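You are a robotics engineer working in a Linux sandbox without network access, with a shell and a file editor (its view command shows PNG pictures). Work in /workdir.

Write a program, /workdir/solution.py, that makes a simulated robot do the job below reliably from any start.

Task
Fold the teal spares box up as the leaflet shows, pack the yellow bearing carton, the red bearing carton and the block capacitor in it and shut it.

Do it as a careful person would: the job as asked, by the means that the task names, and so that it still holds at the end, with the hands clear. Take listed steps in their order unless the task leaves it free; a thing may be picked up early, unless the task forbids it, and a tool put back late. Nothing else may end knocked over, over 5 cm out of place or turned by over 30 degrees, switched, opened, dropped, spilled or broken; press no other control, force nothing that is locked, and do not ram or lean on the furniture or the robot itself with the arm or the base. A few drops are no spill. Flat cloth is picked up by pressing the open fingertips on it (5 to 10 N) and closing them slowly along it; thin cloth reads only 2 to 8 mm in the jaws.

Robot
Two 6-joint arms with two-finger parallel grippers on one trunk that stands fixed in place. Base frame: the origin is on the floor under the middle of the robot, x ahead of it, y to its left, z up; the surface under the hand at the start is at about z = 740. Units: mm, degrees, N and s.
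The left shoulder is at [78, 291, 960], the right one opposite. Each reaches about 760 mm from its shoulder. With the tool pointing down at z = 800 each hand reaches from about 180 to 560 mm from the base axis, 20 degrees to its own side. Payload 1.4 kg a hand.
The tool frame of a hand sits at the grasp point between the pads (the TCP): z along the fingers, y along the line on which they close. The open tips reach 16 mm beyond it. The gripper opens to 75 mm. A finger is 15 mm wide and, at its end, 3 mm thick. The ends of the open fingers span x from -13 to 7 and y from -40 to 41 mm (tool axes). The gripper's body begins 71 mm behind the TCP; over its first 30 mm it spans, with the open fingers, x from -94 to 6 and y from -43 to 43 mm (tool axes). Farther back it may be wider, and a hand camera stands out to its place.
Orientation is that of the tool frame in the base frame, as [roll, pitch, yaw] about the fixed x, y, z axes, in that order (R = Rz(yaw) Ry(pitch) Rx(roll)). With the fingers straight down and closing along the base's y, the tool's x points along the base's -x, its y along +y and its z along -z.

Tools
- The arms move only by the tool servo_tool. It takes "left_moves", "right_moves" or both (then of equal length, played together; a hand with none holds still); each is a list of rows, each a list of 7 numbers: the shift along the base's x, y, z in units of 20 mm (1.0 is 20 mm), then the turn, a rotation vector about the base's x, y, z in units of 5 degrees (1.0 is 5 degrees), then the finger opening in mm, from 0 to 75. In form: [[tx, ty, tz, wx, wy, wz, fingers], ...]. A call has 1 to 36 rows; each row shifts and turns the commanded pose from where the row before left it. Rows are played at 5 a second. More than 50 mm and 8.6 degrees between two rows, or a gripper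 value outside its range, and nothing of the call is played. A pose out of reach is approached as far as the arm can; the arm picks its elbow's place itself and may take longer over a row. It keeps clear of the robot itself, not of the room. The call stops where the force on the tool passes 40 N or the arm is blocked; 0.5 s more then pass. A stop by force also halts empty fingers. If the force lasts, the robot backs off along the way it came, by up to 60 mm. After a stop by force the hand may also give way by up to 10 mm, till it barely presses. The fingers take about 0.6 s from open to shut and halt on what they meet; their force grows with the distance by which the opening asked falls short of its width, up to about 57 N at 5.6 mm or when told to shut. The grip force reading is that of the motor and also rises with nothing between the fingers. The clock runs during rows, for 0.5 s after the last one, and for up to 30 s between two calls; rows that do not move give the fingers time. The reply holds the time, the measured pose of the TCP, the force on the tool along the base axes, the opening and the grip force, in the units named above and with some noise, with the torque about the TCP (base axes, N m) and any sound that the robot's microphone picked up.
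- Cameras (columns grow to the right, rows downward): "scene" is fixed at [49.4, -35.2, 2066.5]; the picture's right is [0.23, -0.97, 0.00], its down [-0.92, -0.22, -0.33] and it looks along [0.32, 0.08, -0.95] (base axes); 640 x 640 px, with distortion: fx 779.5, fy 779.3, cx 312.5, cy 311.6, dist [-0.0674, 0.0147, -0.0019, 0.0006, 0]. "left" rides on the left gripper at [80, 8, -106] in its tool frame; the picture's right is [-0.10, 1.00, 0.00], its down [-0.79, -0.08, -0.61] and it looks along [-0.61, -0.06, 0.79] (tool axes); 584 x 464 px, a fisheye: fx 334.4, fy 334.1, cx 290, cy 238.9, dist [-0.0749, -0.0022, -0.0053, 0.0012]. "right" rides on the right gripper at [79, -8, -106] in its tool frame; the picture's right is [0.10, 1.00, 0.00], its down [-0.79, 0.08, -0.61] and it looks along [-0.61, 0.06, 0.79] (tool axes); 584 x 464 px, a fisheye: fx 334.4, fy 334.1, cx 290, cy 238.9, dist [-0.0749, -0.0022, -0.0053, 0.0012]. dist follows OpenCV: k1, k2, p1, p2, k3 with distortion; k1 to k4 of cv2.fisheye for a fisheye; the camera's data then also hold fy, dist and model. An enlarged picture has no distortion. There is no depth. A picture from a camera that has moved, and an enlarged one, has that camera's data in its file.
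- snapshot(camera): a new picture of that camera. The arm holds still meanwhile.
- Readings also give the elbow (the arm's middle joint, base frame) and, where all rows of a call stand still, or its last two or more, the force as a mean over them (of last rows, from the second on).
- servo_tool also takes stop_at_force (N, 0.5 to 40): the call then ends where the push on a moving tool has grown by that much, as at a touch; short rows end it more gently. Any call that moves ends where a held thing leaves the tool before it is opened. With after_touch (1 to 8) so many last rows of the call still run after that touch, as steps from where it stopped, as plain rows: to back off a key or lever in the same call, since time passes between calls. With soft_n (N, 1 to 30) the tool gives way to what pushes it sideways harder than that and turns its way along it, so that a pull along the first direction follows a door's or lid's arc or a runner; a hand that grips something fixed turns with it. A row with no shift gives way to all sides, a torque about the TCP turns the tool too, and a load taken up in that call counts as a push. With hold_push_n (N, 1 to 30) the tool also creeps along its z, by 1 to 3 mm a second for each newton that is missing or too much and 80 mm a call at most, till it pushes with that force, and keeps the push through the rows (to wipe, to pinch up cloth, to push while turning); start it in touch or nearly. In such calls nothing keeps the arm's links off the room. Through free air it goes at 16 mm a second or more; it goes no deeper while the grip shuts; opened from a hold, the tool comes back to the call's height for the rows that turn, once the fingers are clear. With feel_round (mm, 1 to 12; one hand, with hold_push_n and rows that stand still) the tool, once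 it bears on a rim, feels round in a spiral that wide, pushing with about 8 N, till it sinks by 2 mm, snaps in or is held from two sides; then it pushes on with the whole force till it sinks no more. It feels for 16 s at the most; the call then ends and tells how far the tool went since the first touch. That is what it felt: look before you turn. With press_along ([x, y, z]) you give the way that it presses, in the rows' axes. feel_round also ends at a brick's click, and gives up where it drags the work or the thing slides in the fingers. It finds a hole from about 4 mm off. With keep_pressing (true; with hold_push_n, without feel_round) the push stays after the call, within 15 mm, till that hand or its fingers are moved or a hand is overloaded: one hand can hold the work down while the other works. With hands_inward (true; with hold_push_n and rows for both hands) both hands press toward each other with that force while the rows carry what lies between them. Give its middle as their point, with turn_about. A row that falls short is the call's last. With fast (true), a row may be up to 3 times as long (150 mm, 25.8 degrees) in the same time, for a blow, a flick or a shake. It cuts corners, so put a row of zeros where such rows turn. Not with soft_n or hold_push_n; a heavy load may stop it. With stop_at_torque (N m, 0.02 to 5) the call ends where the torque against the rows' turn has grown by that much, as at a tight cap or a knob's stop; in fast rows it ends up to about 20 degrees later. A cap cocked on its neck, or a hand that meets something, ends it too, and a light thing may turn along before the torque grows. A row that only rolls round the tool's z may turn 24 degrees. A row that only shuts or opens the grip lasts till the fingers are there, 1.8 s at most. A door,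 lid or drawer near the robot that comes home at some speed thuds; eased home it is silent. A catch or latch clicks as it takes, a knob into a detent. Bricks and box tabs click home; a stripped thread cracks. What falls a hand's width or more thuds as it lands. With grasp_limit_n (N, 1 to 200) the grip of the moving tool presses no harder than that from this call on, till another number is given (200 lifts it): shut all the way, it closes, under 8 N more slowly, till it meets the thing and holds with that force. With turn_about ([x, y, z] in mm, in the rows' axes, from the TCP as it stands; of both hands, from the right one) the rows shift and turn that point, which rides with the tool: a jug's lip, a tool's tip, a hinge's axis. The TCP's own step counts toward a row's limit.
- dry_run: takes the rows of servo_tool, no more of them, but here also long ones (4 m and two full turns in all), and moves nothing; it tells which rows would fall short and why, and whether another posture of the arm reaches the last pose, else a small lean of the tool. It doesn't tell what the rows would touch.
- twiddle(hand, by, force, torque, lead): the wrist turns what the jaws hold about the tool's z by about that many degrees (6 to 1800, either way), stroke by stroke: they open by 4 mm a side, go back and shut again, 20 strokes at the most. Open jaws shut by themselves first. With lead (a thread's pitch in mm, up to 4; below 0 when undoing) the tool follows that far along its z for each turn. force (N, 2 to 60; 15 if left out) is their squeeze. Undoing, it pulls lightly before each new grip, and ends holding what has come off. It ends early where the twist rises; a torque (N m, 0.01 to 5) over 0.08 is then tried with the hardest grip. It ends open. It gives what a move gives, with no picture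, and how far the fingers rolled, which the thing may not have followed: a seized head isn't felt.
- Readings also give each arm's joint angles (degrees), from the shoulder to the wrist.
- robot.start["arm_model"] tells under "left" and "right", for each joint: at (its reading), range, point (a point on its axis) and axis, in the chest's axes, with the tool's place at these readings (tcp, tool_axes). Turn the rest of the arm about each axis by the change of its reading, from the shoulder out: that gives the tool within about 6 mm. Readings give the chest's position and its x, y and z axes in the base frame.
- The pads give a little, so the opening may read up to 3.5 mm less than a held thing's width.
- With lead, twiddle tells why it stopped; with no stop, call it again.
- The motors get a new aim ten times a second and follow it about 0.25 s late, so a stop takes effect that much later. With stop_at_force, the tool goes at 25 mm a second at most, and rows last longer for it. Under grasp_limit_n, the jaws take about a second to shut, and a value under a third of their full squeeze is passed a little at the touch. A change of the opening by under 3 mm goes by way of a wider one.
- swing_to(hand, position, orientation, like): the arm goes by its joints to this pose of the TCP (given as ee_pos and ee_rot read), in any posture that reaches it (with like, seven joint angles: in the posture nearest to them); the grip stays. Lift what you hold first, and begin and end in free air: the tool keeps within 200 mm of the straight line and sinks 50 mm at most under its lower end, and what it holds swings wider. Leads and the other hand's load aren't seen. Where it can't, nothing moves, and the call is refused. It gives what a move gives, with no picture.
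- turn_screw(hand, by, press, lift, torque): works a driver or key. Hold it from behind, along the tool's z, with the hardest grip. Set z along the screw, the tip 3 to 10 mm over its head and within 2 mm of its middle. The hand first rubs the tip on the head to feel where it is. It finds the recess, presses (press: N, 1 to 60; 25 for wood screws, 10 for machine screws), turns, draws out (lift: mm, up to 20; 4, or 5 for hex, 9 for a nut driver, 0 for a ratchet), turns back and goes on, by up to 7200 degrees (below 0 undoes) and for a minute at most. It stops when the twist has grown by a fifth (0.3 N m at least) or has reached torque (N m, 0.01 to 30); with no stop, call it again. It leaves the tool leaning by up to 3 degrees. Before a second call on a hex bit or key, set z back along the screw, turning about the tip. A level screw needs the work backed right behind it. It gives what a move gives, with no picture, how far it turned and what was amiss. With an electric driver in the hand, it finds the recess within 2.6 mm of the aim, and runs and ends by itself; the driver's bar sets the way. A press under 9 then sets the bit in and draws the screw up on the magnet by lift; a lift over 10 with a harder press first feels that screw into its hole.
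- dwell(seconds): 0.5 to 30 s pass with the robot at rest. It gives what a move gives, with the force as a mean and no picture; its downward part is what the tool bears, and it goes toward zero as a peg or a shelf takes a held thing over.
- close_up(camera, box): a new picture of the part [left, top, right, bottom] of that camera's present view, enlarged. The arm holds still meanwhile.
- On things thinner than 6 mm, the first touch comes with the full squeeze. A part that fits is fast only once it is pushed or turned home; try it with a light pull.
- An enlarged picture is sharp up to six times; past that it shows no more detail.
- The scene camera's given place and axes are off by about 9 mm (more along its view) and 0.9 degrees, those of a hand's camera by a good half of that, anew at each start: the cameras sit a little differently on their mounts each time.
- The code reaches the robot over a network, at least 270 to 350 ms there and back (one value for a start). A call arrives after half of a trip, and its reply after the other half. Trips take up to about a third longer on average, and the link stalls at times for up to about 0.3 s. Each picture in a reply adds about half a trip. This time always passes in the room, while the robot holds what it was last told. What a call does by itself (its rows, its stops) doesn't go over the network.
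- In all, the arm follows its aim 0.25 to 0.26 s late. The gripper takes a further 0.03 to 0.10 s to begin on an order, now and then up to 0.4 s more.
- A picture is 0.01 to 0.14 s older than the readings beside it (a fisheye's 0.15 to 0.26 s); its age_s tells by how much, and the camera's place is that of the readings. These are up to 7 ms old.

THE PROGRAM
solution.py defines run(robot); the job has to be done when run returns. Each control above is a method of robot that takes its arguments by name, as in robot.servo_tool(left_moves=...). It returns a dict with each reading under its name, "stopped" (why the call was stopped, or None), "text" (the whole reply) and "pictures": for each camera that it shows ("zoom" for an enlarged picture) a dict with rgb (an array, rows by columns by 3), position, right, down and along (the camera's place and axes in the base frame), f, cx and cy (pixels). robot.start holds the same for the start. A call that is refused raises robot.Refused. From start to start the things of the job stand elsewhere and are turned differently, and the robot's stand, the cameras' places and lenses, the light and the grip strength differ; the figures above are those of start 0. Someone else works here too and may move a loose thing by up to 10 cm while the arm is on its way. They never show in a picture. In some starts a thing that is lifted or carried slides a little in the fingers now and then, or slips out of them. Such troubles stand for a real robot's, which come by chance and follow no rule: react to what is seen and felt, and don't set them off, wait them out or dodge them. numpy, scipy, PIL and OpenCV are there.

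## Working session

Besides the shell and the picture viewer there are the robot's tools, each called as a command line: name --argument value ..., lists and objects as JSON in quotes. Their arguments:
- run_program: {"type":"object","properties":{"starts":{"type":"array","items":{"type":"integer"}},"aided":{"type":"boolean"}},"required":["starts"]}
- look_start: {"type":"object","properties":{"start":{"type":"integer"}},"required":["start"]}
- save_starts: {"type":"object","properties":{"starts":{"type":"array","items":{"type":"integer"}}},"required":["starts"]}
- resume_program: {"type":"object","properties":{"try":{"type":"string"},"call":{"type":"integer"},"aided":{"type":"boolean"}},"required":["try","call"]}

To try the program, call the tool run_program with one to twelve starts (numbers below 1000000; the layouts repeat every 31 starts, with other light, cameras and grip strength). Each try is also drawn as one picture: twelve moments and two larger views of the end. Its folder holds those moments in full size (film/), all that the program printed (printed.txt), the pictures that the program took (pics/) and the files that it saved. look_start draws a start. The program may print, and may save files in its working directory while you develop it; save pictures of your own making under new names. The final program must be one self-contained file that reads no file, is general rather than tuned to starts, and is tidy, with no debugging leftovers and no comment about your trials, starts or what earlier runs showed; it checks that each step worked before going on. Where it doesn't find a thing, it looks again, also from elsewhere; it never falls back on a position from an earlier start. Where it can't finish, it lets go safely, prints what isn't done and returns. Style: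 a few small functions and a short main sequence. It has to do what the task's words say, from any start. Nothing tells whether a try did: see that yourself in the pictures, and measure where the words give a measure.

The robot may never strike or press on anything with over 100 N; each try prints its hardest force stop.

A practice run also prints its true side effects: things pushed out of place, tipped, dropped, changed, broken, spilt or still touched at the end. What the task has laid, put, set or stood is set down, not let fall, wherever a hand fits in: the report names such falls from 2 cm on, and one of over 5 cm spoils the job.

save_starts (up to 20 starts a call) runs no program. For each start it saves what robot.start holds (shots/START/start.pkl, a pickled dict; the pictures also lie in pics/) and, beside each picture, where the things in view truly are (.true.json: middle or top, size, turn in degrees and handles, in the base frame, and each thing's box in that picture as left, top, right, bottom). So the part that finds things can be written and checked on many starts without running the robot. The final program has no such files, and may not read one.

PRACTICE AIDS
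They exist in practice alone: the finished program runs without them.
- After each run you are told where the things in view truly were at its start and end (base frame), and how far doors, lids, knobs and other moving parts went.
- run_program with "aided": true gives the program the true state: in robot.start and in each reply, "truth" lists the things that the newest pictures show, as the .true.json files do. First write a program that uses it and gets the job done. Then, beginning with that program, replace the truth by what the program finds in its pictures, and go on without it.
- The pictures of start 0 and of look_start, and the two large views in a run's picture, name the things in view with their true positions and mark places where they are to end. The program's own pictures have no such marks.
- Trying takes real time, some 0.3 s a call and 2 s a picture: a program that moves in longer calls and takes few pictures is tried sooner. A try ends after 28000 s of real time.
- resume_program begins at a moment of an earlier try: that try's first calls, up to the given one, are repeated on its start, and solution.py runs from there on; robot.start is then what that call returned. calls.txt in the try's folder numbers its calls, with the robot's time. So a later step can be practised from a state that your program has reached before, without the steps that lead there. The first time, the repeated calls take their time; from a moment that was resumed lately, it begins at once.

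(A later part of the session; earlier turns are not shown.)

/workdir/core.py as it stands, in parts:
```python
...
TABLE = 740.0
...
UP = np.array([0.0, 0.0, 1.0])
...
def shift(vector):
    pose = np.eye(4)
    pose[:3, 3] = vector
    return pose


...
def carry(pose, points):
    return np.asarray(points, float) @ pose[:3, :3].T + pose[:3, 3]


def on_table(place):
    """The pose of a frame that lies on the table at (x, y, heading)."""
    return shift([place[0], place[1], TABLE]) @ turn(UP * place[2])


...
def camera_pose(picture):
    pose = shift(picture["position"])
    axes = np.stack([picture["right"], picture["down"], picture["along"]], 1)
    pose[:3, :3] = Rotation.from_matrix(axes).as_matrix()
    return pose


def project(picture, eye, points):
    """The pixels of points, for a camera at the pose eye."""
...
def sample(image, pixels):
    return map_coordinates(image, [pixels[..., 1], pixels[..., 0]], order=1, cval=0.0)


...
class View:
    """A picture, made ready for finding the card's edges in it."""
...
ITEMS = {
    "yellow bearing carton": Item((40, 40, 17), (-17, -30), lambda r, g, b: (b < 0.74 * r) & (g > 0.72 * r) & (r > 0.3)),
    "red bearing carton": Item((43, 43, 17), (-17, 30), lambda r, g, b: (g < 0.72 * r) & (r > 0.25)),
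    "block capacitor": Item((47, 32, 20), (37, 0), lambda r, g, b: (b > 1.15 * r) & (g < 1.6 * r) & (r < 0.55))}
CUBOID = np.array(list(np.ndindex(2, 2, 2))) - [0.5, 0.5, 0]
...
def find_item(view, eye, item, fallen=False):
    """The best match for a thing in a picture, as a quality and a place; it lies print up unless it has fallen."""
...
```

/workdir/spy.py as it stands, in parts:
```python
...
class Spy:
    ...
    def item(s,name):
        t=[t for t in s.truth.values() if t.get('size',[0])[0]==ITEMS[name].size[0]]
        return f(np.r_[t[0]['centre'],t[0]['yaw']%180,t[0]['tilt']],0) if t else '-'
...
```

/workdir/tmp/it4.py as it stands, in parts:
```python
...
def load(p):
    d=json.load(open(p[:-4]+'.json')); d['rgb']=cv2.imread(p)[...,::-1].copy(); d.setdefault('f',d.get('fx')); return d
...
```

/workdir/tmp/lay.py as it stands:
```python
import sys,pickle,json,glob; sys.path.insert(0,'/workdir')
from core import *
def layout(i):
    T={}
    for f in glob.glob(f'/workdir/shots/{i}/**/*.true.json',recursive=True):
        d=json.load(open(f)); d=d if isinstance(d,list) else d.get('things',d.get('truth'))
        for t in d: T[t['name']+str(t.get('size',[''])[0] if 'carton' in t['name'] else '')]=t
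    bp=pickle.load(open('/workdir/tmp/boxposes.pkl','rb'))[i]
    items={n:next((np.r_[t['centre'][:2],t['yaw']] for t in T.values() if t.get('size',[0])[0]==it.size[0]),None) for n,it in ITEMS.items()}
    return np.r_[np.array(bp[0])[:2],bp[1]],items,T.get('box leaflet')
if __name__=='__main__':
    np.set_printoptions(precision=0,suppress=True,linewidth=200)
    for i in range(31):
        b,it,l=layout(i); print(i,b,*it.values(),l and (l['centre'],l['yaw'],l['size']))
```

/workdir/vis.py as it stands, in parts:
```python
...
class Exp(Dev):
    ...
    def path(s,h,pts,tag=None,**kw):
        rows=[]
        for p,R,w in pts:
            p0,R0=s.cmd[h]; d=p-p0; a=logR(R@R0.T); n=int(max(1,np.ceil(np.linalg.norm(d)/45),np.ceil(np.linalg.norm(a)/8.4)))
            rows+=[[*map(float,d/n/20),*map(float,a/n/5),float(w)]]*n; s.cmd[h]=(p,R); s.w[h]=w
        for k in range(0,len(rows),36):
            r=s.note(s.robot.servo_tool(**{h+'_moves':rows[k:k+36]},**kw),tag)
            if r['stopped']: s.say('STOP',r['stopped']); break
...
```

```bash
cd /workdir; cat runs/068_start1017/printed.txt | cut -c1-170 | head -60; cat tmp/it7.py; cat tmp/it8.py; cat spy.py; cat src/a_base.py | sed -n 1,291p
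```

```text
from it4 import *
def stats(run,n,boxes):
    c=n.split('_')[1]; p=load(f'/workdir/runs/{run}/pics/{n}.png'); v=View(balanced(p,colour_gains(load(f'/workdir/runs/{run}/pics/000_{c}.png'))))
    s=v.picture['rgb'].astype('f4')/v.table; print(run[-4:],n,'table',v.table,end=' ')
    for k,(x,y,r) in boxes.items():
        q=np.median(s[y-r:y+r+1,x-r:x+r+1],(0,1)); print(f'| {k} r{q[0]:.2f} g/r{q[1]/q[0]:.2f} b/r{q[2]/q[0]:.2f} t{np.median(v.teal[y-r:y+r+1,x-r:x+r+1]):.2f}',end=' ')
    print()
R='067_start1017'
stats(R,'022_right',dict(bucket=(22,165,6),bucket2=(12,182,4),floor=(45,215,6),floor2=(35,135,4),thing=(59,122,3),cap=(315,370,3),fing=(170,270,5)))
stats(R,'444_right',dict(side=(290,36,6),top=(265,75,3),shadow=(340,55,4)))
stats(R,'459_right',dict(side=(288,155,6),top=(268,183,3),shadow=(326,155,2)))
stats('065_start1010','471_right',dict(side=(296,112,3),top=(262,165,3),shadow=(330,95,4)))
stats('065_start1010','447_right',dict(cap=(48,145,3)))
stats('065_start1001','459_right',dict(side=(292,135,3),top=(258,175,3),shadow=(335,140,4)))
p=load(f'/workdir/runs/{R}/pics/022_right.png'); print(project(p,camera_pose(p),np.array([223,-513,750.])))
from it4 import *
def show(run,n,x,y,r=55):
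    c=n.split('_')[1]; p=load(f'/workdir/runs/{run}/pics/{n}.png'); v=View(balanced(p,colour_gains(load(f'/workdir/runs/{run}/pics/000_{c}.png'))))
    rgb=cv2.GaussianBlur(v.picture['rgb'].astype('f4'),(0,0),.7); m=ITEMS['block capacitor'].colour(*np.moveaxis(rgb/v.table,-1,0))
    o=v.picture['rgb'].copy(); o[m]=(255,0,255); o[(v.card|(v.teal<-.1))&~m]=(0,120,0)
    cut=lambda i: cv2.resize(cv2.getRectSubPix(i,(2*r,2*r),(x,y)),(240,240))
    return np.vstack([cut((255*(v.picture['rgb']/255.)**.7).astype('u1')),cut(o)])[...,::-1]
R='067_start1017'
cv2.imwrite('a.png',np.hstack([show(R,'022_right',73,54),show(R,'444_right',290,60),show(R,'446_right',277,137),show(R,'459_right',290,165),show('065_start1010','471_right',296,145)]))
"""dev harness: logs, checkpoints"""
import sys,os,re,pickle,time,copy; sys.path.insert(0,'/workdir')
import numpy as np
from core import *
import core
np.set_printoptions(precision=1,suppress=True,linewidth=220)
def start_no(): return int(re.search(r'start(\d+)',os.getcwd()).group(1))
def short(n): return ''.join(w[0] for w in n.split()) if ' ' in n else n
def f(a,p=1): return '['+' '.join(f'{x:.{p}f}' for x in a)+']'
class Spy:
    def __init__(s,robot,n=0):
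        s.r=robot; s.variant=0; s.leaf=[]; s.start=robot.start; s.n=n; s.out=open('out.txt','w'); s.last=robot.start; s.looks=[]; s.moves=[]; s.truth={}; s.t=0; s.cell=None; s.Refused=robot.Refused; s.note(robot.start)
    def __getattr__(s,k):
        fn=getattr(s.r,k)
        def call(**kw):
            r=fn(**kw); s.n+=1; s.last=r; s.t=r.get('time',s.t)
            s.note(r)
            return r
        return call
    def note(s,r):
        for t in r.get('truth',[]): s.truth[t['name']+str(t.get('size',[''])[0] if 'carton' in t['name'] else '')]=t
        t=s.truth.get('box leaflet')
        if t and (not s.leaf or s.leaf[-1][1:]!=(*t['centre'][:2],t['yaw'])): s.leaf.append((s.n,*t['centre'][:2],t['yaw']))
    def item(s,name):
        t=[t for t in s.truth.values() if t.get('size',[0])[0]==ITEMS[name].size[0]]
        return f(np.r_[t[0]['centre'],t[0]['yaw']%180,t[0]['tilt']],0) if t else '-'
    def ang(s):
        o=''
        for t in s.last.get('truth',[]):
            if t['name']=='teal spares box': o=f"box({t['centre'][0]:.0f},{t['centre'][1]:.0f},{t['centre'][2]-741:.0f},{wrap(t['yaw']+90):.0f},t{t['tilt']}) "+o
            if 'now' in t and abs(t['now'])>1.5: o+=f"{short(t['name'][16:])}={t['now']:.0f} "
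        return o
    def say(s,*a): print(f'{s.n} {s.t:.0f}s',*[f(x) if isinstance(x,np.ndarray) else f'{x:.1f}' if isinstance(x,float) else x for x in a],file=s.out,flush=True)
    def played(s,cell,routes,done):
        o=''; B=np.linalg.inv(cell.box.frame)
        for h in routes:
            a=cell.arms[h]; p=(B@a.pose)[:3,3]; o+=f" {h[0]}{f(p,0)}"+(f" e{f(p-(B@a.way.pose)[:3,3],0)}" if done else '')+f" w{a.width:.0f}"+(f" F{f(B[:3,:3]@a.way.push[:3],0)}" if a.way.push.any() else '')
            if done: s.moves.append((s.n,h,a.joints,a.wanted,a.slack.copy(),0,a.way.push,a.adrift,s.last[h+'_ft_force']))
        snd=[l for l in s.last['text'].splitlines() if re.search('sound|click|thud|short|heard|snap|micro',l,re.I)]
        s.say('  .'+o,s.ang(),(s.last['stopped'] or '')[:150],' '.join(snd)[:200])
    def looking(s,cell,hand,view):
        a=cell.arms[hand]; s.looks.append(dict(n=s.n,hand=hand,state=cell.box.state.copy(),cover=cell.box.cover.copy(),mount=a.mount,lens=a.lens,truth=copy.deepcopy(s.truth),likely=list(cell.box.guesses),pic={k:(cv2.imencode('.png',v)[1] if k=='rgb' else v) for k,v in view.picture.items()}))
    def looked(s,cell,hand):
        b=cell.box; s.looks[-1]['after']=b.state.copy(); s.say('look',hand[0],b.last[0],b.last[1],str(b.last[2]).replace(',',''),f(b.shape[:3]),'off',f(cell.arms[hand].offsets),' '.join(f'{short(n)}={b.angle(n):.0f}' for n in NAMES[1:] if abs(b.angle(n))>2))
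    def film(s,r=190,p=(0,0,20)):
        sc=s.scene; q=carry(s.cell.box.frame,p); c=project(sc,camera_pose(sc),q); k=r*sc['f']/np.linalg.norm(q-sc['position'])
        s.close_up(camera='scene',box=[int(x) for x in np.clip([c[0]-k,c[1]-k,c[0]+k,c[1]+k],0,639)]); s.say('film')
    def check(s,name):
        c=s.cell; r=c.robot; c.robot=None; pickle.dump((s.n,c,s.scene),open(f'ck_{name}.pkl','wb')); c.robot=r; s.say('=====',name); s.dump()
    def dump(s): pickle.dump((s.looks,s.moves),open('log.pkl','wb'))
def begin(robot,ck=None):
    s=Spy(robot)
    if ck:
        s.n,cell,s.scene=pickle.load(open(ck,'rb')); cell.robot=s; cell.__dict__.setdefault('items',{}); cell.__dict__.setdefault('clicks',0); cell.__dict__.setdefault('carrier',None); cell.__dict__.setdefault('fallen',set()); cell.items={k:np.r_[v,0][:4] for k,v in cell.items.items()}; b=cell.box; b.shape=b.state[12:]
        for i,a in enumerate(cell.arms.values()): a.offsets=b.state[6*i:6*i+6]
    else: cell=Cell(s); s.scene={k:v for k,v in robot.start['pictures']['scene'].items() if k!='rgb'}
    s.cell=cell
    return s,cell
def steps(s,seq,after=None,tries=1):
    import traceback
    names=[n for n,_ in seq]; bad=0
    for n,fn in seq[names.index(after)+1 if after else 0:]:
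        try: fn()
        except Trouble as e:
            s.say('TROUBLE',e); bad+=1
            try: s.film(); withdraw(s.cell)
            except Trouble as e: s.say('TROUBLE2',e); break
            if bad>tries: break
        except Exception: s.say('EXC',traceback.format_exc()[-700:]); break
        s.check(n)
    s.dump()
def job(s,after=None,until=None,extra=()):
    """run core.STEPS with checkpoints"""
    import traceback
    seq=[(n.replace(' ','_').split('_bearing')[0],fn,n) for _,fn,n in STEPS]; names=[q[0] for q in seq]
    for key,fn,n in seq[names.index(after)+1 if after else 0:names.index(until)+1 if until else None]:
        s.cell.box.guesses+=likely_angles(n)
        try: fn(s.cell,n)
        except (Trouble,Stuck) as e: s.say('GAVE UP',key,e); break
        except Exception: s.say('EXC',traceback.format_exc()[-900:]); break
        s.check(key)
    else: s.say('ALL DONE')
    if not until:
        s.say('leaflet',*s.leaf)
        with recovering(s.cell): withdraw(s.cell); s.cell.travel(**HOMES)
    s.dump()
"""Fold the teal spares box, pack two cartons and a capacitor in it and shut it.

Lengths are in mm, angles in degrees, forces in N. A pose is a 4 x 4 matrix; that of a
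hand has its origin between the ends of the fingers. The box frame lies on the table
under the middle of the floor panel, with x toward the lid.
"""
from collections import namedtuple
from contextlib import contextmanager, suppress
from itertools import product

import cv2
import numpy as np
from scipy.ndimage import map_coordinates
from scipy.optimize import least_squares
from scipy.spatial.transform import Rotation

TABLE = 740.0
CARD = 2.7
OPEN = 75.0
UP = np.array([0.0, 0.0, 1.0])
HANDS = ("left", "right")


class Trouble(Exception):
    """An attempt did not work."""


class Stuck(Exception):
    """All attempts at a step have failed."""


# ---------------------------------------------------------------- poses

def heading(angle):
    return np.array([np.cos(np.radians(angle)), np.sin(np.radians(angle)), 0.0])


def wrap(angle):
    return (angle + 180.0) % 360.0 - 180.0


def shift(vector):
    pose = np.eye(4)
    pose[:3, 3] = vector
    return pose


def turn(vector, about=(0.0, 0.0, 0.0)):
    """The pose that turns by a rotation vector about a point."""
    pose = np.eye(4)
    pose[:3, :3] = cv2.Rodrigues(np.radians(np.asarray(vector, float)))[0]
    pose[:3, 3] = about - pose[:3, :3] @ about
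    return pose


def turn_between(first, second):
    return Rotation.from_matrix(second[:3, :3] @ first[:3, :3].T).as_rotvec(degrees=True)


def blend(first, second, share):
    pose = turn(share * turn_between(first, second)) @ first
    pose[:3, 3] = first[:3, 3] + share * (second[:3, 3] - first[:3, 3])
    return pose


def carry(pose, points):
    return np.asarray(points, float) @ pose[:3, :3].T + pose[:3, 3]


def on_table(place):
    """The pose of a frame that lies on the table at (x, y, heading)."""
    return shift([place[0], place[1], TABLE]) @ turn(UP * place[2])


def aim(point, camera, pitch=0.0, lean=0.0, toward=0.0):
    """A hand that points down at a point, with its camera on the side of a heading.

    Its top is tipped to the camera's side by pitch, then to the heading toward by lean.
    """
    upright = turn(UP * camera) @ np.diag([1.0, -1.0, -1.0, 1.0])
    return shift(point) @ turn(heading(toward + 90) * lean) @ turn(heading(camera + 90) * pitch) @ upright


# ---------------------------------------------------------------- arms

SHOULDERS = {"left": np.array([60.0, 300.0, 960.0]), "right": np.array([60.0, -300.0, 960.0])}
JOINT_AXES = np.eye(3)[[2, 1, 1, 1, 0, 2]]
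LINKS = np.array([[20, 0, 0], [0, 0, 264], [0, 0, 252.2], [0, 0, 74], [0, 0, 0], [43.8, 0, 182.5]])
JOINT_RANGE = np.array([[-110, 110], [-85, 115], [20, 155], [-73, 100], [-85, 85], [-117, 117]])
STIFFNESS = np.radians([80e3, 80e3, 80e3, 12e3, 12e3, 12e3])  # N mm per degree
FRICTION = np.array([0.12, 0.35, 0.28, 0.34, 0.24, 0.18])  # how far a moving joint trails its command
FLEX = 0.065  # the share of a joint's give that its reading misses
TCP = shift([0, 0, -16])
# Balls (link, x, y, z, radius) that cover the forearm, the wrist, the hand and its camera.
BALLS = np.array([[3, 0, 0, -180, 34], [3, 0, 0, -110, 30], [3, 0, 0, -40, 36], [3, 10, 0, 14, 46], [4, 0, 0, -9, 32],
                  [4, -68, 0, -3, 35], [6, -44, 0, -170, 31], [6, -44, 0, -125, 31], [6, -13, 0, -57, 20], [6, 0, 0, -10, 11],
                  [6, -89, 60, -87, 8], [6, -89, -60, -87, 8], [6, -80, 0, -95, 18], [6, -10, 42, -95, 10],
                  [6, -10, -42, -95, 10], [6, 38, 0, -135, 8], [6, 87, 0, -133, 15]])

# A way point of a hand: its pose, its opening, and the force and torque (N mm) that it exerts.
Way = namedtuple("Way", "pose width push", defaults=[np.zeros(6)])


def chain(hand, joints):
    """The poses of the shoulder and of the six links, the last being the hand; joints may be an array of postures."""
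    poses = [np.broadcast_to(shift(SHOULDERS[hand]), (*joints.shape[:-1], 4, 4))]
    for axis, link, angles in zip(JOINT_AXES, LINKS, np.moveaxis(np.radians(joints), -1, 0)):
        skew = np.pad(np.cross(np.eye(3), axis), (0, 1))
        turned = np.eye(4) + np.multiply.outer(np.sin(angles), skew) + np.multiply.outer(1 - np.cos(angles), skew @ skew)
        poses.append(poses[-1] @ turned @ shift(link))
    return np.stack(poses, -3)


def solve(hand, pose, bent=0):
    """The joint angles for a pose of the hand, or an array of poses; the elbow stays bent by so much."""
    axes = pose[..., :3, :3]
    wrist = pose[..., :3, 3] - axes @ LINKS[5] - SHOULDERS[hand]
    swing = np.arctan2(wrist[..., 1], wrist[..., 0])
    outward = np.stack([np.cos(swing), np.sin(swing), 0 * swing], -1)
    fingers = axes[..., 2]
    pitch = np.arctan2(-(fingers * outward).sum(-1), -fingers[..., 2])
    tilt = -np.arcsin((fingers * np.cross(UP, outward)).sum(-1))
    unrolled = UP * np.sin(pitch)[..., None] - outward * np.cos(pitch)[..., None]
    roll = np.arctan2(-(unrolled * axes[..., 1]).sum(-1), (unrolled * axes[..., 0]).sum(-1))
    upper, fore, link = LINKS[1:4, 2]
    out = np.hypot(wrist[..., 0], wrist[..., 1]) - LINKS[0, 0] + link * np.sin(pitch)
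    high = wrist[..., 2] + link * np.cos(pitch)
    elbow = np.arccos(np.clip((out ** 2 + high ** 2 - upper ** 2 - fore ** 2) / (2 * upper * fore), -1, heading(bent)[0]))
    lift = np.arctan2(out, high) - np.arctan2(fore * np.sin(elbow), upper + fore * np.cos(elbow))
    return np.degrees(np.stack([swing, lift, elbow, np.pi + pitch - lift - elbow, tilt, roll], -1))


def joint_margins(hand, poses):
    """By how many degrees the tightest joint stays within its range at each pose, and less where the arm is too short."""
    joints = solve(hand, np.asarray(poses))
    short = np.linalg.norm((chain(hand, joints)[..., 6, :, :] - poses)[..., :3, 3], axis=-1)
    return np.minimum(joints - JOINT_RANGE[:, 0], JOINT_RANGE[:, 1] - joints).min(-1) - short / 2


def balls(hand, joints):
    poses = np.take(chain(hand, joints), BALLS[:, 0], -3)
    return np.einsum("...kij,kj->...ki", poses[..., :3, :3], BALLS[:, 1:4]) + poses[..., :3, 3]


def clearance(left, right):
    """How far the arms are apart in each pair of postures."""
    apart = np.linalg.norm(balls("left", left)[..., None, :] - balls("right", right)[..., None, :, :], axis=-1)
    return (apart - BALLS[:, 4:] - BALLS[:, 4]).min((-2, -1))


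def give(hand, joints, push):
    """By how much the soft joints give way when the hand pushes."""
    poses = chain(hand, joints)
    axes = np.einsum("...kij,kj->...ki", poses[..., :6, :3, :3], JOINT_AXES)
    levers = np.cross(axes, poses[..., 6:, :3, 3] - poses[..., :6, :3, 3])
    return np.einsum("...kj,...j->...k", np.concatenate([levers, axes], -1), push) / STIFFNESS


class Arm:
    """One soft arm: what it reads, what it was told and how both differ from the truth."""

    def __init__(self, name, start):
        self.name = name
        self.offsets = np.zeros(6)
        self.slack = np.zeros(6)
        self.read(start)
        self.lens = np.linalg.inv(self.read_pose) @ camera_pose(start["pictures"][name])
        self.mount = np.eye(4)
        self.restart()

    def read(self, reply):
        angles = Rotation.from_euler("xyz", reply[self.name + "_ee_rot"], degrees=True)
        tcp = shift(reply[self.name + "_ee_pos"]) @ turn(angles.as_rotvec(degrees=True))
        self.read_pose = tcp @ np.linalg.inv(TCP)
        self.joints = solve(self.name, self.read_pose)
        self.width = np.clip(reply[self.name + "_width"], 0, OPEN)

    def restart(self):
        """After a stop the robot commands about the pose that it measured."""
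        self.command = self.read_pose @ TCP
        self.wanted, self.flex = self.joints, 0.0
        self.way = Way(self.pose, self.width)
        self.adrift = True

    @property
    def pose(self):
        return chain(self.name, self.joints + self.offsets - self.flex)[6]

    def rows(self, way):
        """The rows that take the hand to a way point and make it push with its force."""
        joints = solve(self.name, way.pose, 17)
        wanted = joints - self.offsets
        self.slack = np.clip(self.slack + (wanted - self.wanted) / 0.3, -1, 1)
        deflection = give(self.name, joints, way.push)
        deep = chain(self.name, joints + deflection)[6] @ TCP
        excess = max(np.linalg.norm((deep - way.pose @ TCP)[:3, 3]) / 108, np.linalg.norm(turn_between(way.pose, deep)) / 18, 1)
        command = chain(self.name, wanted + FRICTION * self.slack + deflection / excess)[6] @ TCP
        step = np.r_[(command - self.command)[:3, 3] / 20, turn_between(self.command, command) / 5]
        count = int(max(np.linalg.norm(step[:3]) / 2.45, np.linalg.norm(step[3:]) / 1.7)) + 1
        self.command, self.wanted, self.way, self.flex = command, wanted, way, FLEX * deflection / excess
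        return [[*map(float, step / count), float(way.width)]] * count


def steps_between(first, second, step):
    """How many rows it takes between two way points, at step mm a row and with a gentle change of force."""
    return int(max(np.linalg.norm((second.pose - first.pose)[:3, 3]) / step,
                   np.linalg.norm(turn_between(first.pose, second.pose)) / 7,
                   np.linalg.norm((second.push - first.push)[:3]) / 5) - 1e-6) + 1


def between(first, second, count):
    return [Way(blend(first.pose, second.pose, share), second.width, first.push + share * (second.push - first.push))
            for share in np.arange(1, count + 1) / count]


def line(first, second, step):
    return between(first, second, steps_between(first, second, step))


# ---------------------------------------------------------------- cameras

def camera_pose(picture):
    pose = shift(picture["position"])
    axes = np.stack([picture["right"], picture["down"], picture["along"]], 1)
    pose[:3, :3] = Rotation.from_matrix(axes).as_matrix()
    return pose


def project(picture, eye, points):
    """The pixels of points, for a camera at the pose eye."""
    x, y, z = np.moveaxis((points - eye[:3, 3]) @ eye[:3, :3], -1, 0)
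    if picture.get("model") == "fisheye":
        radius = np.hypot(x, y) + 1e-9
        angle = np.minimum(np.arctan2(radius, z), 1.3)
        gain = angle * np.polyval([*picture["dist"][::-1], 1], angle ** 2) / radius
    else:
        k1, k2 = picture.get("dist", (0, 0))[:2]
        gain = np.polyval([k2, k1, 1], (x ** 2 + y ** 2) / z ** 2) / z
    return np.stack([picture["cx"] + picture["f"] * gain * x,
                     picture["cy"] + picture.get("fy", picture["f"]) * gain * y], -1)


def sample(image, pixels):
    return map_coordinates(image, [pixels[..., 1], pixels[..., 0]], order=1, cval=0.0)


def tealness(rgb):
    """Well above 0 on the card, below 0 on the table and on cut edges, near 0 on the grey robot."""
    rgb = rgb.astype("f4")
    return (rgb[..., 1] + rgb[..., 2] - 2 * rgb[..., 0]) / (rgb.sum(-1) + 30)


FINGER_ENDS = np.array([[5.3, -38.9, -0.3], [5.3, 38.9, -0.3]])


def find_finger_end(picture, near):
    """The pixel of the tip of a grey finger that is seen against the card, or None."""
    size, scale = 180, picture["f"] / 668
    to_picture = np.array([[scale, 0, near[0] - scale * size / 2], [0, scale, near[1] - scale * size / 2]])
    patch = cv2.warpAffine(cv2.GaussianBlur(picture["rgb"].astype("f4"), (0, 0), 0.7), to_picture, (size, size),
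                           flags=cv2.INTER_CUBIC | cv2.WARP_INVERSE_MAP, borderMode=cv2.BORDER_REPLICATE)
    grey = (np.ptp(patch, axis=-1) < 0.2 * (patch.max(-1) + 15)).astype("u1")
    labels = cv2.connectedComponents(cv2.morphologyEx(grey, cv2.MORPH_OPEN, np.ones((3, 3), "u1")))[1]
    if not labels[-1].any():
        return None
    finger = labels == np.bincount(labels[-1][labels[-1] > 0]).argmax()
    row = np.argmax(finger.any(1))
    column = int(np.nonzero(finger[row])[0].mean())
    if not (14 <= row <= size - 25 and 14 < column < size - 14) or finger[row + 12].sum() > 30:
        return None
    behind = np.median(patch[row - 12:row - 7, column - 6:column + 7], (0, 1))
    own = np.median(patch[row + 8:row + 14][finger[row + 8:row + 14]], 0)
    hue = behind - behind.mean()
    share = (patch[row - 8:row + 12, column - 12:column + 13] - own) @ hue / (hue @ (behind - own))
    tip = cv2.resize(share, None, fx=4, fy=4, interpolation=cv2.INTER_CUBIC) < 0.5
    top = np.argmax(tip.sum(1) >= 24)
    if tip[top].sum() < 24:
        return None
    return to_picture @ [column - 12.375 + np.nonzero(tip[top:top + 24])[1].mean() / 4, row - 8.5 + top / 4, 1]


def fit_mount(picture, lens, ends):
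    """How a hand's camera is off its given place, from the pixels at which it sees the ends of the open fingers."""
    def mount(error):
        return shift(error[:3]) @ turn(error[3:], lens[:3, 3])

    def misfit(error):
        pixels = project(picture, mount(error) @ lens, FINGER_ENDS) - ends
        return np.r_[pixels.ravel() * 1000 / picture["f"], error[:3] / 5, error[3:] / 0.4]

    return mount(least_squares(misfit, np.zeros(6)).x)
```

```bash
cd /workdir; grep -E "spot|move|TROUBLE|first|AGAIN|GAVE" runs/068_start1017/out.txt | cut -c1-170; cat tmp/it4.py; cat > tmp/it9.py <<'E'
import sys,pickle; sys.path.insert(0,'/workdir')
from core import *
seen=pickle.load(open(sys.argv[1]+'/seen.pkl','rb')); item=ITEMS['block capacitor']
for n,p,eye in seen:
    v=View(p); print(n,'eye',np.round(eye[:3,3]-[0,0,TABLE]),end=' ')
    for dz in (-15,-10,-5,0,5,10,15):
        r=find_item(v,shift(UP*dz)@eye,item); print(f'{dz}:{r[0]:.2f}({r[1]:.0f},{r[2]:.0f},{r[3]:.0f})',end=' ')
    print()
E
python3 tmp/it9.py runs/068_start1017; python3 tmp/lay.py 2>/dev/null | head -40
```

```text
12 16s    first yellow bearing carton 95.1 [610.6 188.8 126.0 0.0] [606 188 748 129 0]
12 16s    first red bearing carton 95.9 [517.0 226.5 165.0 0.0] [510 224 748 77 0]
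12 16s    first block capacitor 76.9 [755.8 -202.3 3.0 0.0] [733 -196 750 12 0]
12 16s move block capacitor right 48 79.0 [540.0 -210.0 748.2]
14 22s    spot block capacitor right 89.4 [751.8 -187.9 9.0 0.0] [733 -196 750 12 0]
14 22s TROUBLE the block capacitor was not gripped (126, 0.5, [16])
16 25s AGAIN
16 25s move block capacitor right 52 -41.1 [540.0 -210.0 748.5]
18 28s    spot block capacitor right 64.6 [722.7 -189.8 6.0 0.0] [733 -196 750 12 0]
20 30s    spot block capacitor right 91.2 [755.3 -183.3 9.0 0.0] [733 -196 750 12 0]
29 51s    spot block capacitor right 84.1 [533.7 -209.6 9.0 0.0] [521 -215 750 12 0]
import sys,json,glob,os; sys.path.insert(0,'/workdir')
from core import *
import core
def load(p):
    d=json.load(open(p[:-4]+'.json')); d['rgb']=cv2.imread(p)[...,::-1].copy(); d.setdefault('f',d.get('fx')); return d
def why(view,eye,item):
    rgb = cv2.GaussianBlur(view.picture["rgb"].astype("f4"), (0, 0), 0.7)
    coloured = item.colour(*np.moveaxis(rgb / view.table, -1, 0)); pixels = project(view.picture, eye, FINE)
    mask = cv2.morphologyEx((sample(coloured * view.lit, pixels) > 0.5).astype("u1"), cv2.MORPH_CLOSE, np.ones((5, 5)))
    mask = cv2.morphologyEx(mask, cv2.MORPH_OPEN, np.ones((3, 3))); blue = sample(rgb[..., 2], pixels)
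    backdrop = sample((view.card | (view.teal < -0.1)) & ~coloured, pixels); out=[]
    for contour in cv2.findContours(mask, cv2.RETR_LIST, cv2.CHAIN_APPROX_SIMPLE)[0]:
        hull = cv2.convexHull(contour); a=cv2.contourArea(hull)
        if a>150:
            inside = cv2.fillConvexPoly(np.zeros_like(mask), hull, 1); around = cv2.dilate(inside, np.ones((15, 15))) > cv2.dilate(inside, np.ones((5, 5)))
            c=FINE[inside>0].mean(0)[:2]
            if np.linalg.norm(c-AT)<60: out.append((c.round().tolist(),int(a),'back %.2f fill %.2f'%(backdrop[around].mean(),mask[inside>0].mean()),np.percentile(blue[inside>0],[15,95]).round().tolist()))
    return out
if __name__=='__main__':
  for run,ns in (('065_start1001',[459,433,437,441,445,449,453,457]),('065_start1010',[471,428,434,436,443,447,451,455,459,463,467])):
    g=colour_gains(load(f'runs/{run}/pics/000_right.png')); AT=None
    for n in ns:
        p=load(f'runs/{run}/pics/{n}_right.png'); v=View(balanced(p,g)); eye=camera_pose(p); r=find_item(v,eye,ITEMS['block capacitor'],run.endswith('01'))
        if AT is None: AT=np.array(r[1:3])
        print(run[-4:],n,np.round(r,2).tolist(),'px',project(p,eye,np.r_[AT,750]).round(),why(v,eye,ITEMS['block capacitor']))
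14 eye [ 576. -234.   94.] -15:0.59(717,-195,21) -10:0.69(729,-194,9) -5:0.80(740,-191,12) 0:0.89(752,-188,9) 5:0.93(763,-185,6) 10:0.00(0,0,0) 15:0.00(0,0,0) 
18 eye [ 609. -217.   85.] -15:0.40(692,-198,0) -10:0.47(706,-194,6) -5:0.56(714,-192,6) 0:0.65(723,-190,6) 5:0.75(731,-188,6) 10:0.85(740,-185,12) 15:0.90(748,-183,12) 
20 eye [ 580. -190.   92.] -15:0.62(714,-186,0) -10:0.72(727,-186,0) -5:0.83(743,-184,6) 0:0.91(755,-183,9) 5:0.00(0,0,0) 10:0.00(0,0,0) 15:0.00(0,0,0) 
29 eye [ 396. -242.   83.] -15:0.51(502,-218,6) -10:0.61(512,-215,6) -5:0.72(523,-213,6) 0:0.84(534,-210,9) 5:0.92(544,-207,12) 10:0.91(554,-205,6) 15:0.84(565,-202,3) 
0 [426. -35.  20.] [ 488.  198. -161.] [477. 281. 140.] [ 535. -254.  168.] None
1 [337. -52. -94.] [315. 234. -95.] [486. 214. -85.] [ 556. -289. -105.] None
2 [373. -83. -75.] [ 370.  264. -143.] [503. 168. -81.] [595. -90.  53.] None
3 [ 350. -139.   52.] [588. 133.  49.] [298. 204.  45.] [ 705. -292.  -10.] None
4 [298.  12.   1.] [424. 192. 143.] [545. 183.  20.] [ 391. -162.  -67.] None
5 [311.  77. -27.] [379. 251.  69.] [510. 153. -88.] [ 515. -318.  -54.] None
6 [363. -48. -18.] [486. 194. -75.] [450. 261. -13.] [ 470. -304.   48.] None
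7 [367. 101.  14.] [366. 276. 158.] [508. 351.  60.] [ 449. -144.  140.] None
8 [ 490. -126.  100.] [505. 255.  77.] [604. 102.  28.] [ 397. -317.  -80.] None
9 [306. -44. -84.] [220. 192. -89.] [538. 162.  14.] [ 430. -473.   19.] None
10 [461.  64. -64.] [610. 295. -73.] [ 472.  277. -136.] [ 399. -334. -139.] None
11 [301. -67.   3.] [217. 287. -35.] [518. 201.  47.] [ 539. -318.   -1.] None
12 [463.  41. -30.] [507. 311. 147.] [501. 194. -38.] [284. -86. -68.] None
13 [425. -50. -10.] [ 650.  260. -152.] [ 395.  227. -174.] [ 459. -247.  -63.] None
14 [ 415. -161.  -47.] [527. 192. -44.] [427. 266.  34.] [ 395. -395. -140.] None
15 [ 472. -115.  -19.] [400. 142.  14.] [489.  52.  81.] [ 240. -287. -129.] None
16 [327. -21. -12.] [244. 212.  69.] [434. 222.  39.] [ 376. -274.   95.] None
17 [ 419. -137.  -21.] [489. 119.  22.] [559. 155. -96.] [ 615. -359. -142.] None
18 [ 343.  -24. -104.] [475. 174. -21.] [595. 101.  10.] [ 723. -255.   32.] None
19 [427. -17.  54.] [ 607.  349. -123.] [432. 289.  74.] [ 571. -164.   87.] None
20 [ 403.  -59. -131.] [ 419.  452. -101.] [552. 269. 132.] [ 418. -336.  151.] None
21 [295.  31.  12.] [273. 284.  56.] [ 428.  211. -165.] [ 531. -145. -129.] None
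22 [484.   2. -67.] [335. 324. 118.] [542. 443. -41.] [ 280. -210.  137.] None
23 [ 467. -171.    5.] [ 292.   84. -123.] [ 400.   79. -147.] [ 462. -390.    5.] None
24 [338.  85.  -8.] [390. 416.  99.] [352. 239.  27.] [ 492. -229.  -54.] None
25 [415.  31. -20.] [606. 188. 129.] [ 510.  224. -103.] [ 733. -196.   12.] None
26 [324. -62.   2.] [445. 252. 147.] [433. 146.  50.] [ 558. -224.   92.] None
27 [ 382. -102.  -98.] [483. 325.  52.] [498. 165. -72.] [ 584. -357.  -26.] None
28 [ 424. -132.   74.] [466. 344. 117.] [370. 194. 135.] [ 573. -312.  177.] None
29 [498. -47. -52.] [275.  -6. -45.] [483. 138. 117.] [ 421. -384. -158.] None
30 [319. -86. -13.] [ 411.  148. -113.] [548. 320.  16.] [ 657. -267.   81.] None
```

```bash
cd /workdir; sed -n '/first block/,$p' runs/068_start1017/out.txt | cut -c1-150 | head -24; cat > tmp/it10.py <<'E'
import sys,pickle; sys.path.insert(0,'/workdir')
from core import *
np.set_printoptions(precision=1,suppress=True,linewidth=200)
seen=pickle.load(open(sys.argv[1]+'/seen.pkl','rb')); item=ITEMS['block capacitor']; out=[]
for n,p,eye in seen:
    print(n,p.get('age_s'),camera_pose(p)[:3,3],eye[:3,3],np.degrees(np.arcsin(eye[2,2])))
    v=View(p); r=find_item(v,eye,item); im=(255*(p['rgb']/255.)**.7).astype('u1')[...,::-1].copy()
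    c=project(p,eye,carry(on_table(r[1:4]),CUBOID*item.size)); m=c.mean(0); im=cv2.resize(cv2.getRectSubPix(im,(200,200),tuple(map(float,m))),(400,400))
    cv2.polylines(im,[cv2.convexHull(((c-m)*2+200).astype('i4'))],True,(0,255,0)); out.append(im)
cv2.imwrite('/workdir/tmp/a.png',np.hstack(out))
E
python3 tmp/it10.py runs/068_start1017
```

```text
12 16s    first block capacitor 76.9 [755.8 -202.3 3.0 0.0] [733 -196 750 12 0]
12 16s move block capacitor right 48 79.0 [540.0 -210.0 748.2]
13 22s   . r[360 -121 71] e[-1 -0 1] w75 l[-185 198 142] e[-3 -2 -3] w75 box(415,31,0,-20,t0)   
14 22s    spot block capacitor right 89.4 [751.8 -187.9 9.0 0.0] [733 -196 750 12 0]
14 22s TROUBLE the block capacitor was not gripped (126, 0.5, [16])
15 22s film
16 25s   . l[-184 197 141] e[1 -1 -1] w75 r[359 -123 81] e[-1 -1 -4] w75 box(415,31,0,-20,t0)   
16 25s AGAIN
16 25s move block capacitor right 52 -41.1 [540.0 -210.0 748.5]
17 28s   . r[385 -95 70] e[1 -2 -0] w75 l[-183 199 144] e[-1 -1 -1] w75 box(415,31,0,-20,t0)   
18 28s    spot block capacitor right 64.6 [722.7 -189.8 6.0 0.0] [733 -196 750 12 0]
19 30s   . r[347 -82 71] e[-6 -5 -14] w75 l[-183 199 144] e[-1 -1 -1] w75 box(415,31,0,-20,t0)   
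20 30s    spot block capacitor right 91.2 [755.3 -183.3 9.0 0.0] [733 -196 750 12 0]
21 33s   . r[388 -86 41] e[2 2 7] w75 box(415,31,0,-20,t0)   
22 35s   . r[385 -87 12] e[0 1 4] w75 box(415,31,0,-20,t0)   
23 39s   . r[388 -86 13] e[3 2 5] w33 box(415,31,0,-20,t0)   
24 43s   . r[186 -197 25] e[-8 -6 -7] w33 box(415,31,0,-20,t0)   
25 44s   . r[192 -194 23] e[-3 -4 -3] w33 box(415,31,0,-20,t0)   
26 47s   . r[194 -192 10] e[-1 -1 2] w33 F[0 0 -3] box(415,31,0,-20,t0)   
27 50s   . r[193 -191 69] e[-1 0 -1] w46 box(415,31,0,-20,t0)   
28 51s   . r[193 -191 69] e[-1 -0 -1] w75 l[-182 199 145] e[0 -1 -0] w75 box(415,31,0,-20,t0)   
29 51s    spot block capacitor right 84.1 [533.7 -209.6 9.0 0.0] [521 -215 750 12 0]
14 0.197 [ 566.8 -246.   829.4] [ 576.3 -233.9  834. ] -4.400352562322721
18 0.195 [ 600.  -229.8  819.4] [ 608.6 -217.   824.8] -0.21817369250384835
20 0.201 [ 571.4 -203.1  826.7] [ 579.9 -190.   831.8] -1.7177798340610375
29 0.21 [ 384.4 -251.8  818.3] [ 395.7 -242.1  822.7] -0.5810178549686814
```

View /workdir/tmp/a.png

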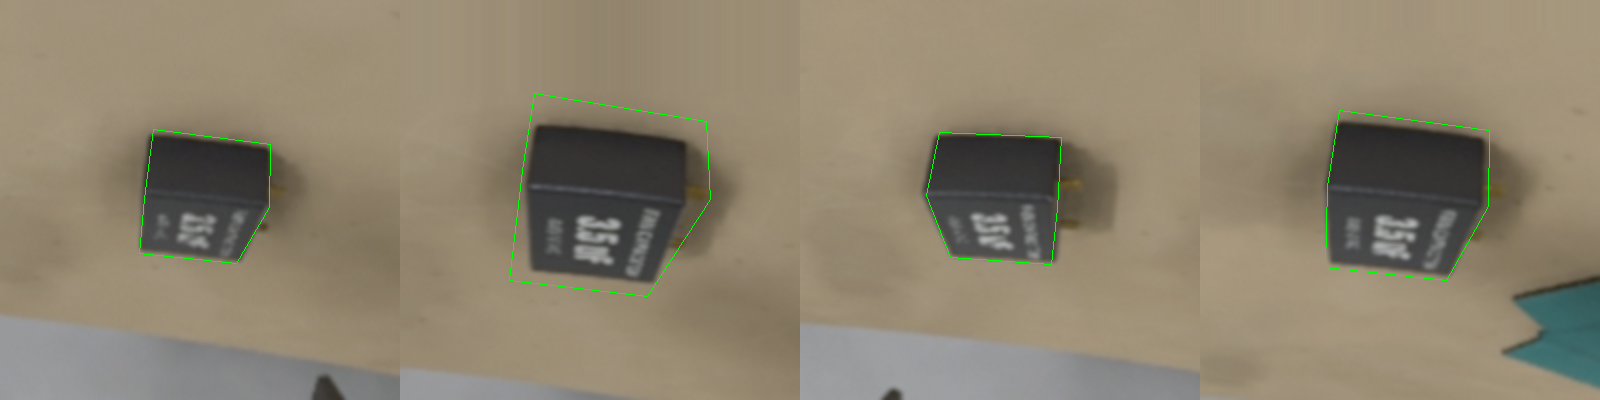

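```bash
cd /workdir; cat > tmp/it11.py <<'E'
import sys,pickle; sys.path.insert(0,'/workdir')
from core import *
np.set_printoptions(precision=1,suppress=True,linewidth=200)
seen=pickle.load(open(sys.argv[1]+'/seen.pkl','rb')); item=ITEMS['block capacitor']; out=[]
for n,p,eye in seen:
    v=View(p); el=np.arange(2,60,.05); pts=eye[:3,3]+np.stack([np.cos(np.radians(el)),0*el-0.1,-np.sin(np.radians(el))],1)*100
    t=sample(v.teal,project(p,eye,pts)); e=el[np.argmax(t<-0.1)]
    print(n,'edge elevation',e,'-> x',eye[0,3]+(eye[2,3]-TABLE)/np.tan(np.radians(e)))
    im=(255*(p['rgb']/255.)**.7).astype('u1')[...,::-1].copy()
    c=project(p,eye,carry(on_table([755,-185,10]),CUBOID*item.size)); cv2.polylines(im,[cv2.convexHull(c.astype('i4'))],True,(0,255,0)); out.append(im)
cv2.imwrite('/workdir/tmp/a.png',np.hstack(out[:3]))
E
python3 tmp/it11.py runs/068_start1017
```

```text
14 edge elevation 13.599999999999959 -> x 964.9133475858016
18 edge elevation 3.7999999999999936 -> x 1884.9204397002065
20 edge elevation 5.849999999999986 -> x 1475.36737872493
29 edge elevation 2.0 -> x 2764.128905943107
```

View /workdir/tmp/a.png

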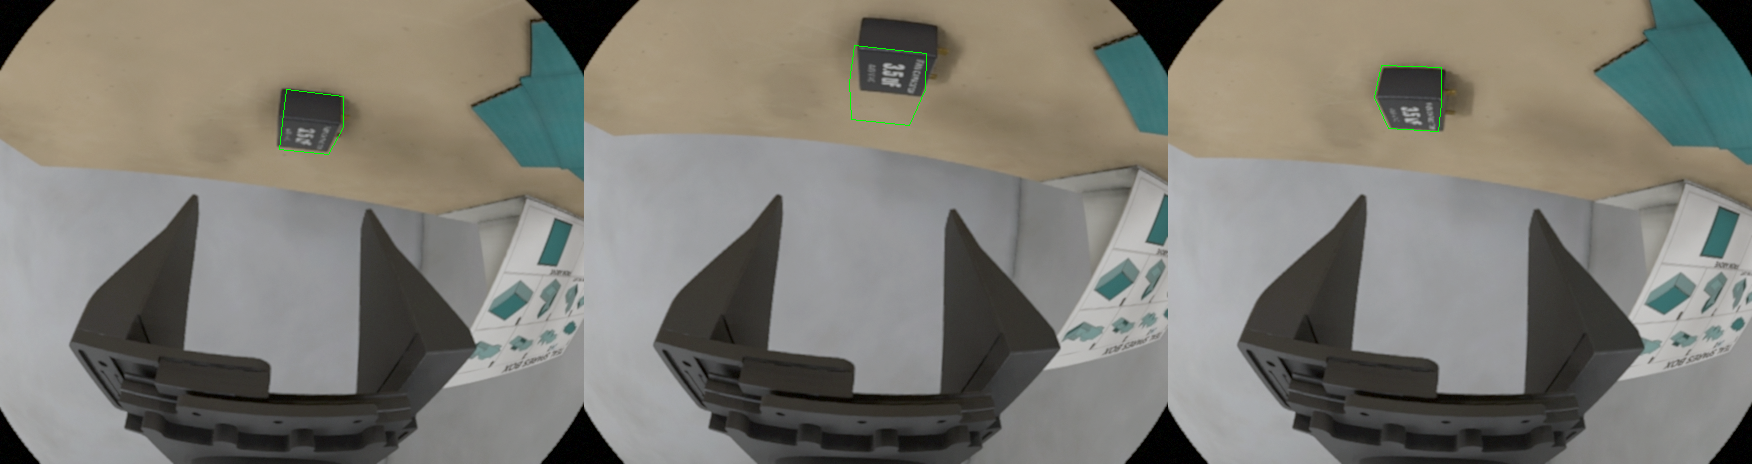

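```bash
cd /workdir; sed -n 12,22p runs/068_start1017/calls.txt | cut -c1-160; cat > dev_h.py <<'E'
def run(robot):
    def snap(tag):
        r=robot.snapshot(camera='right'); print(tag,r['pictures']['right']['position'],r.get('right_joint angles'))
    def go(x,z):
        r=robot.servo_tool(right_moves=[[x/40,0,z/40,0,0,0,75]]*2+[[0,0,0,0,0,0,75]]); print(r['right_joint angles'],end=' '); snap((x,z))
    snap('again'); robot.dwell(seconds=2); snap('later')
    for x,z in ((0,-20),(0,20),(-30,0),(30,0),(0,20),(0,-20),(-60,0),(0,-20)): go(x,z)
E
cp dev_h.py solution.py
```

```text
12 16.6 s snapshot
13 22.3 s servo_tool
14 22.7 s snapshot
15 23.4 s close_up
16 25.4 s servo_tool
17 27.6 s servo_tool
18 27.9 s snapshot
19 30.3 s servo_tool
20 30.6 s snapshot
21 33.0 s servo_tool
22 35.1 s servo_tool
```

resume_program --try "068_start1017" --call 18

```text
start 1017: the program ran to its end; ended at 48 s after 19 calls; force stops 0; side effects: none; picture: runs/069_start1017/film.png
truly, at the start (base frame, mm): teal spares box middle [415.0, 31.0, 741.0], turned -110.0 degrees; bearing carton middle [606.0, 188.0, 748.0], turned 129.0 degrees; teal spares box inside top [417.0, 30.0, 743.0], turned -110.0 degrees; bearing carton middle [510.0, 224.0, 748.0], turned -103.0 degrees; block capacitor middle [733.0, -196.0, 750.0], turned 12.0 degrees; teal spares box left front ear middle [358.0, 159.0, 741.0], turned to -0.0 degrees (shut 90.0, open 0.0); teal spares box right front ear middle [289.0, -30.0, 741.0], turned to -0.0 degrees (shut 90.0, open 0.0); teal spares box right side middle [381.0, -64.0, 741.0], turned to -0.0 degrees (shut 90.0, open 0.0); teal spares box inner wall middle [274.0, 82.0, 741.0], turned to -0.0 degrees (shut 90.0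, open 0.0); teal spares box wall top middle [300.0, 73.0, 741.0], turned to -0.0 degrees (shut 90.0, open 0.0); teal spares box left side middle [450.0, 125.0, 741.0], turned to -0.0 degrees (shut 90.0, open 0.0); teal spares box front wall middle [325.0, 64.0, 741.0], turned to -0.0 degrees (shut 90.0, open 0.0); teal spares box right back ear middle [470.0, -96.0, 741.0], turned to 0.0 degrees (shut 90.0, open 0.0); teal spares box back wall middle [505.0, -2.0, 741.0], turned to -0.0 degrees (shut 90.0, open 0.0); teal spares box left back ear middle [539.0, 92.0, 741.0], turned to 0.0 degrees (shut 90.0, open 0.0); teal spares box right lid wing middle [562.0, -119.0, 741.0], turned to 0.0 degrees (shut 90.0, open 0.0)
truly, at the end (base frame, mm): teal spares box middle [415.0, 31.0, 741.0], turned -110.0 degrees; bearing carton middle [606.0, 188.0, 748.0], turned 129.0 degrees; teal spares box inside top [417.0, 30.0, 743.0], turned -110.0 degrees; bearing carton middle [510.0, 224.0, 748.0], turned -103.0 degrees; block capacitor middle [733.0, -196.0, 750.0], turned 12.0 degrees; teal spares box right lid wing middle [562.0, -119.0, 741.0], turned to 0.0 degrees (shut 90.0, open 0.0); teal spares box lid flap middle [671.0, -63.0, 741.0], turned to 0.0 degrees (shut 90.0, open 0.0); teal spares box lid middle [590.0, -33.0, 741.0], turned to -0.0 degrees (shut 90.0, open 0.0); teal spares box left front ear middle [358.0, 159.0, 741.0], turned to -0.0 degrees (shut 90.0, open 0.0); teal spares box right back ear middle [470.0, -96.0, 741.0], turned to 0.0 degrees (shut 90.0, open 0.0); teal spares box left side middle [450.0, 125.0, 741.0], turned to -0.0 degrees (shut 90.0, open 0.0); teal spares box inner wall middle [274.0, 82.0, 741.0], turned to -0.0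 degrees (shut 90.0, open 0.0); teal spares box back wall middle [505.0, -2.0, 741.0], turned to -0.0 degrees (shut 90.0, open 0.0); teal spares box left lid wing middle [624.0, 50.0, 741.0], turned to 0.0 degrees (shut 90.0, open 0.0); teal spares box wall top middle [300.0, 73.0, 741.0], turned to -0.0 degrees (shut 90.0, open 0.0); teal spares box front wall middle [325.0, 64.0, 741.0], turned to -0.0 degrees (shut 90.0, open 0.0)
truly, parts that move: teal spares box left front ear turns from 90 (shut) to 0 (open) degrees: -0 at the start, -0 to -0 on the way, -0 at the end; teal spares box right front ear turns from 90 (shut) to 0 (open) degrees: -0 at the start, -0 to -0 on the way, -0 at the end; teal spares box right side turns from 90 (shut) to 0 (open) degrees: -0 at the start, -0 to -0 on the way, -0 at the end; teal spares box inner wall turns from 90 (shut) to 0 (open) degrees: -0 at the start, -0 to -0 on the way, -0 at the end; teal spares box wall top turns from 90 (shut) to 0 (open) degrees: -0 at the start, -0 to -0 on the way, -0 at the end; teal spares box left side turns from 90 (shut) to 0 (open) degrees: -0 at the start, -0 to -0 on the way, -0 at the end; teal spares box front wall turns from 90 (shut) to 0 (open) degrees: -0 at the start, -0 to -0 on the way, -0 at the end; teal spares box right back ear turns from 90 (shut) to 0 (open) degrees: 0 at the start, 0 to 0 on the way, 0 at the end
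again [ 598.3 -229.8  817.4] None
later [ 598.1 -229.8  817.2] None
[8.1, 76.3, 0.0, 36.9, 18.5, 90.1, 1.2] (0, -20) [ 598.4 -228.7  798.6] None
[8.1, 75.5, 0.0, 36.9, 20.3, 90.1, 1.2] (0, 20) [ 595.4 -229.2  805.8] None
[8.6, 63.1, 0.0, 60.7, 8.0, 90.4, 1.5] (-30, 0) [ 565.3 -228.8  811.6] None
[8.4, 74.7, 0.0, 36.6, 21.4, 90.4, 1.5] (30, 0) [ 594.6 -225.7  814.2] None
[8.4, 74.3, 0.0, 34.5, 23.9, 90.4, 1.5] (0, 20) [ 595.  -226.   826.8] None
[8.3, 73.5, 0.0, 37.7, 20.1, 90.3, 1.5] (0, -20) [ 597.4 -226.4  820.4] None
[9.1, 54.6, 0.0, 75.7, 0.3, 90.8, 1.9] (-60, 0) [ 534.7 -228.9  817.6] None
[9.1, 57.9, 0.0, 74.4, -0.3, 90.8, 1.9] (0, -20) [ 536.9 -228.4  797.9] None
```

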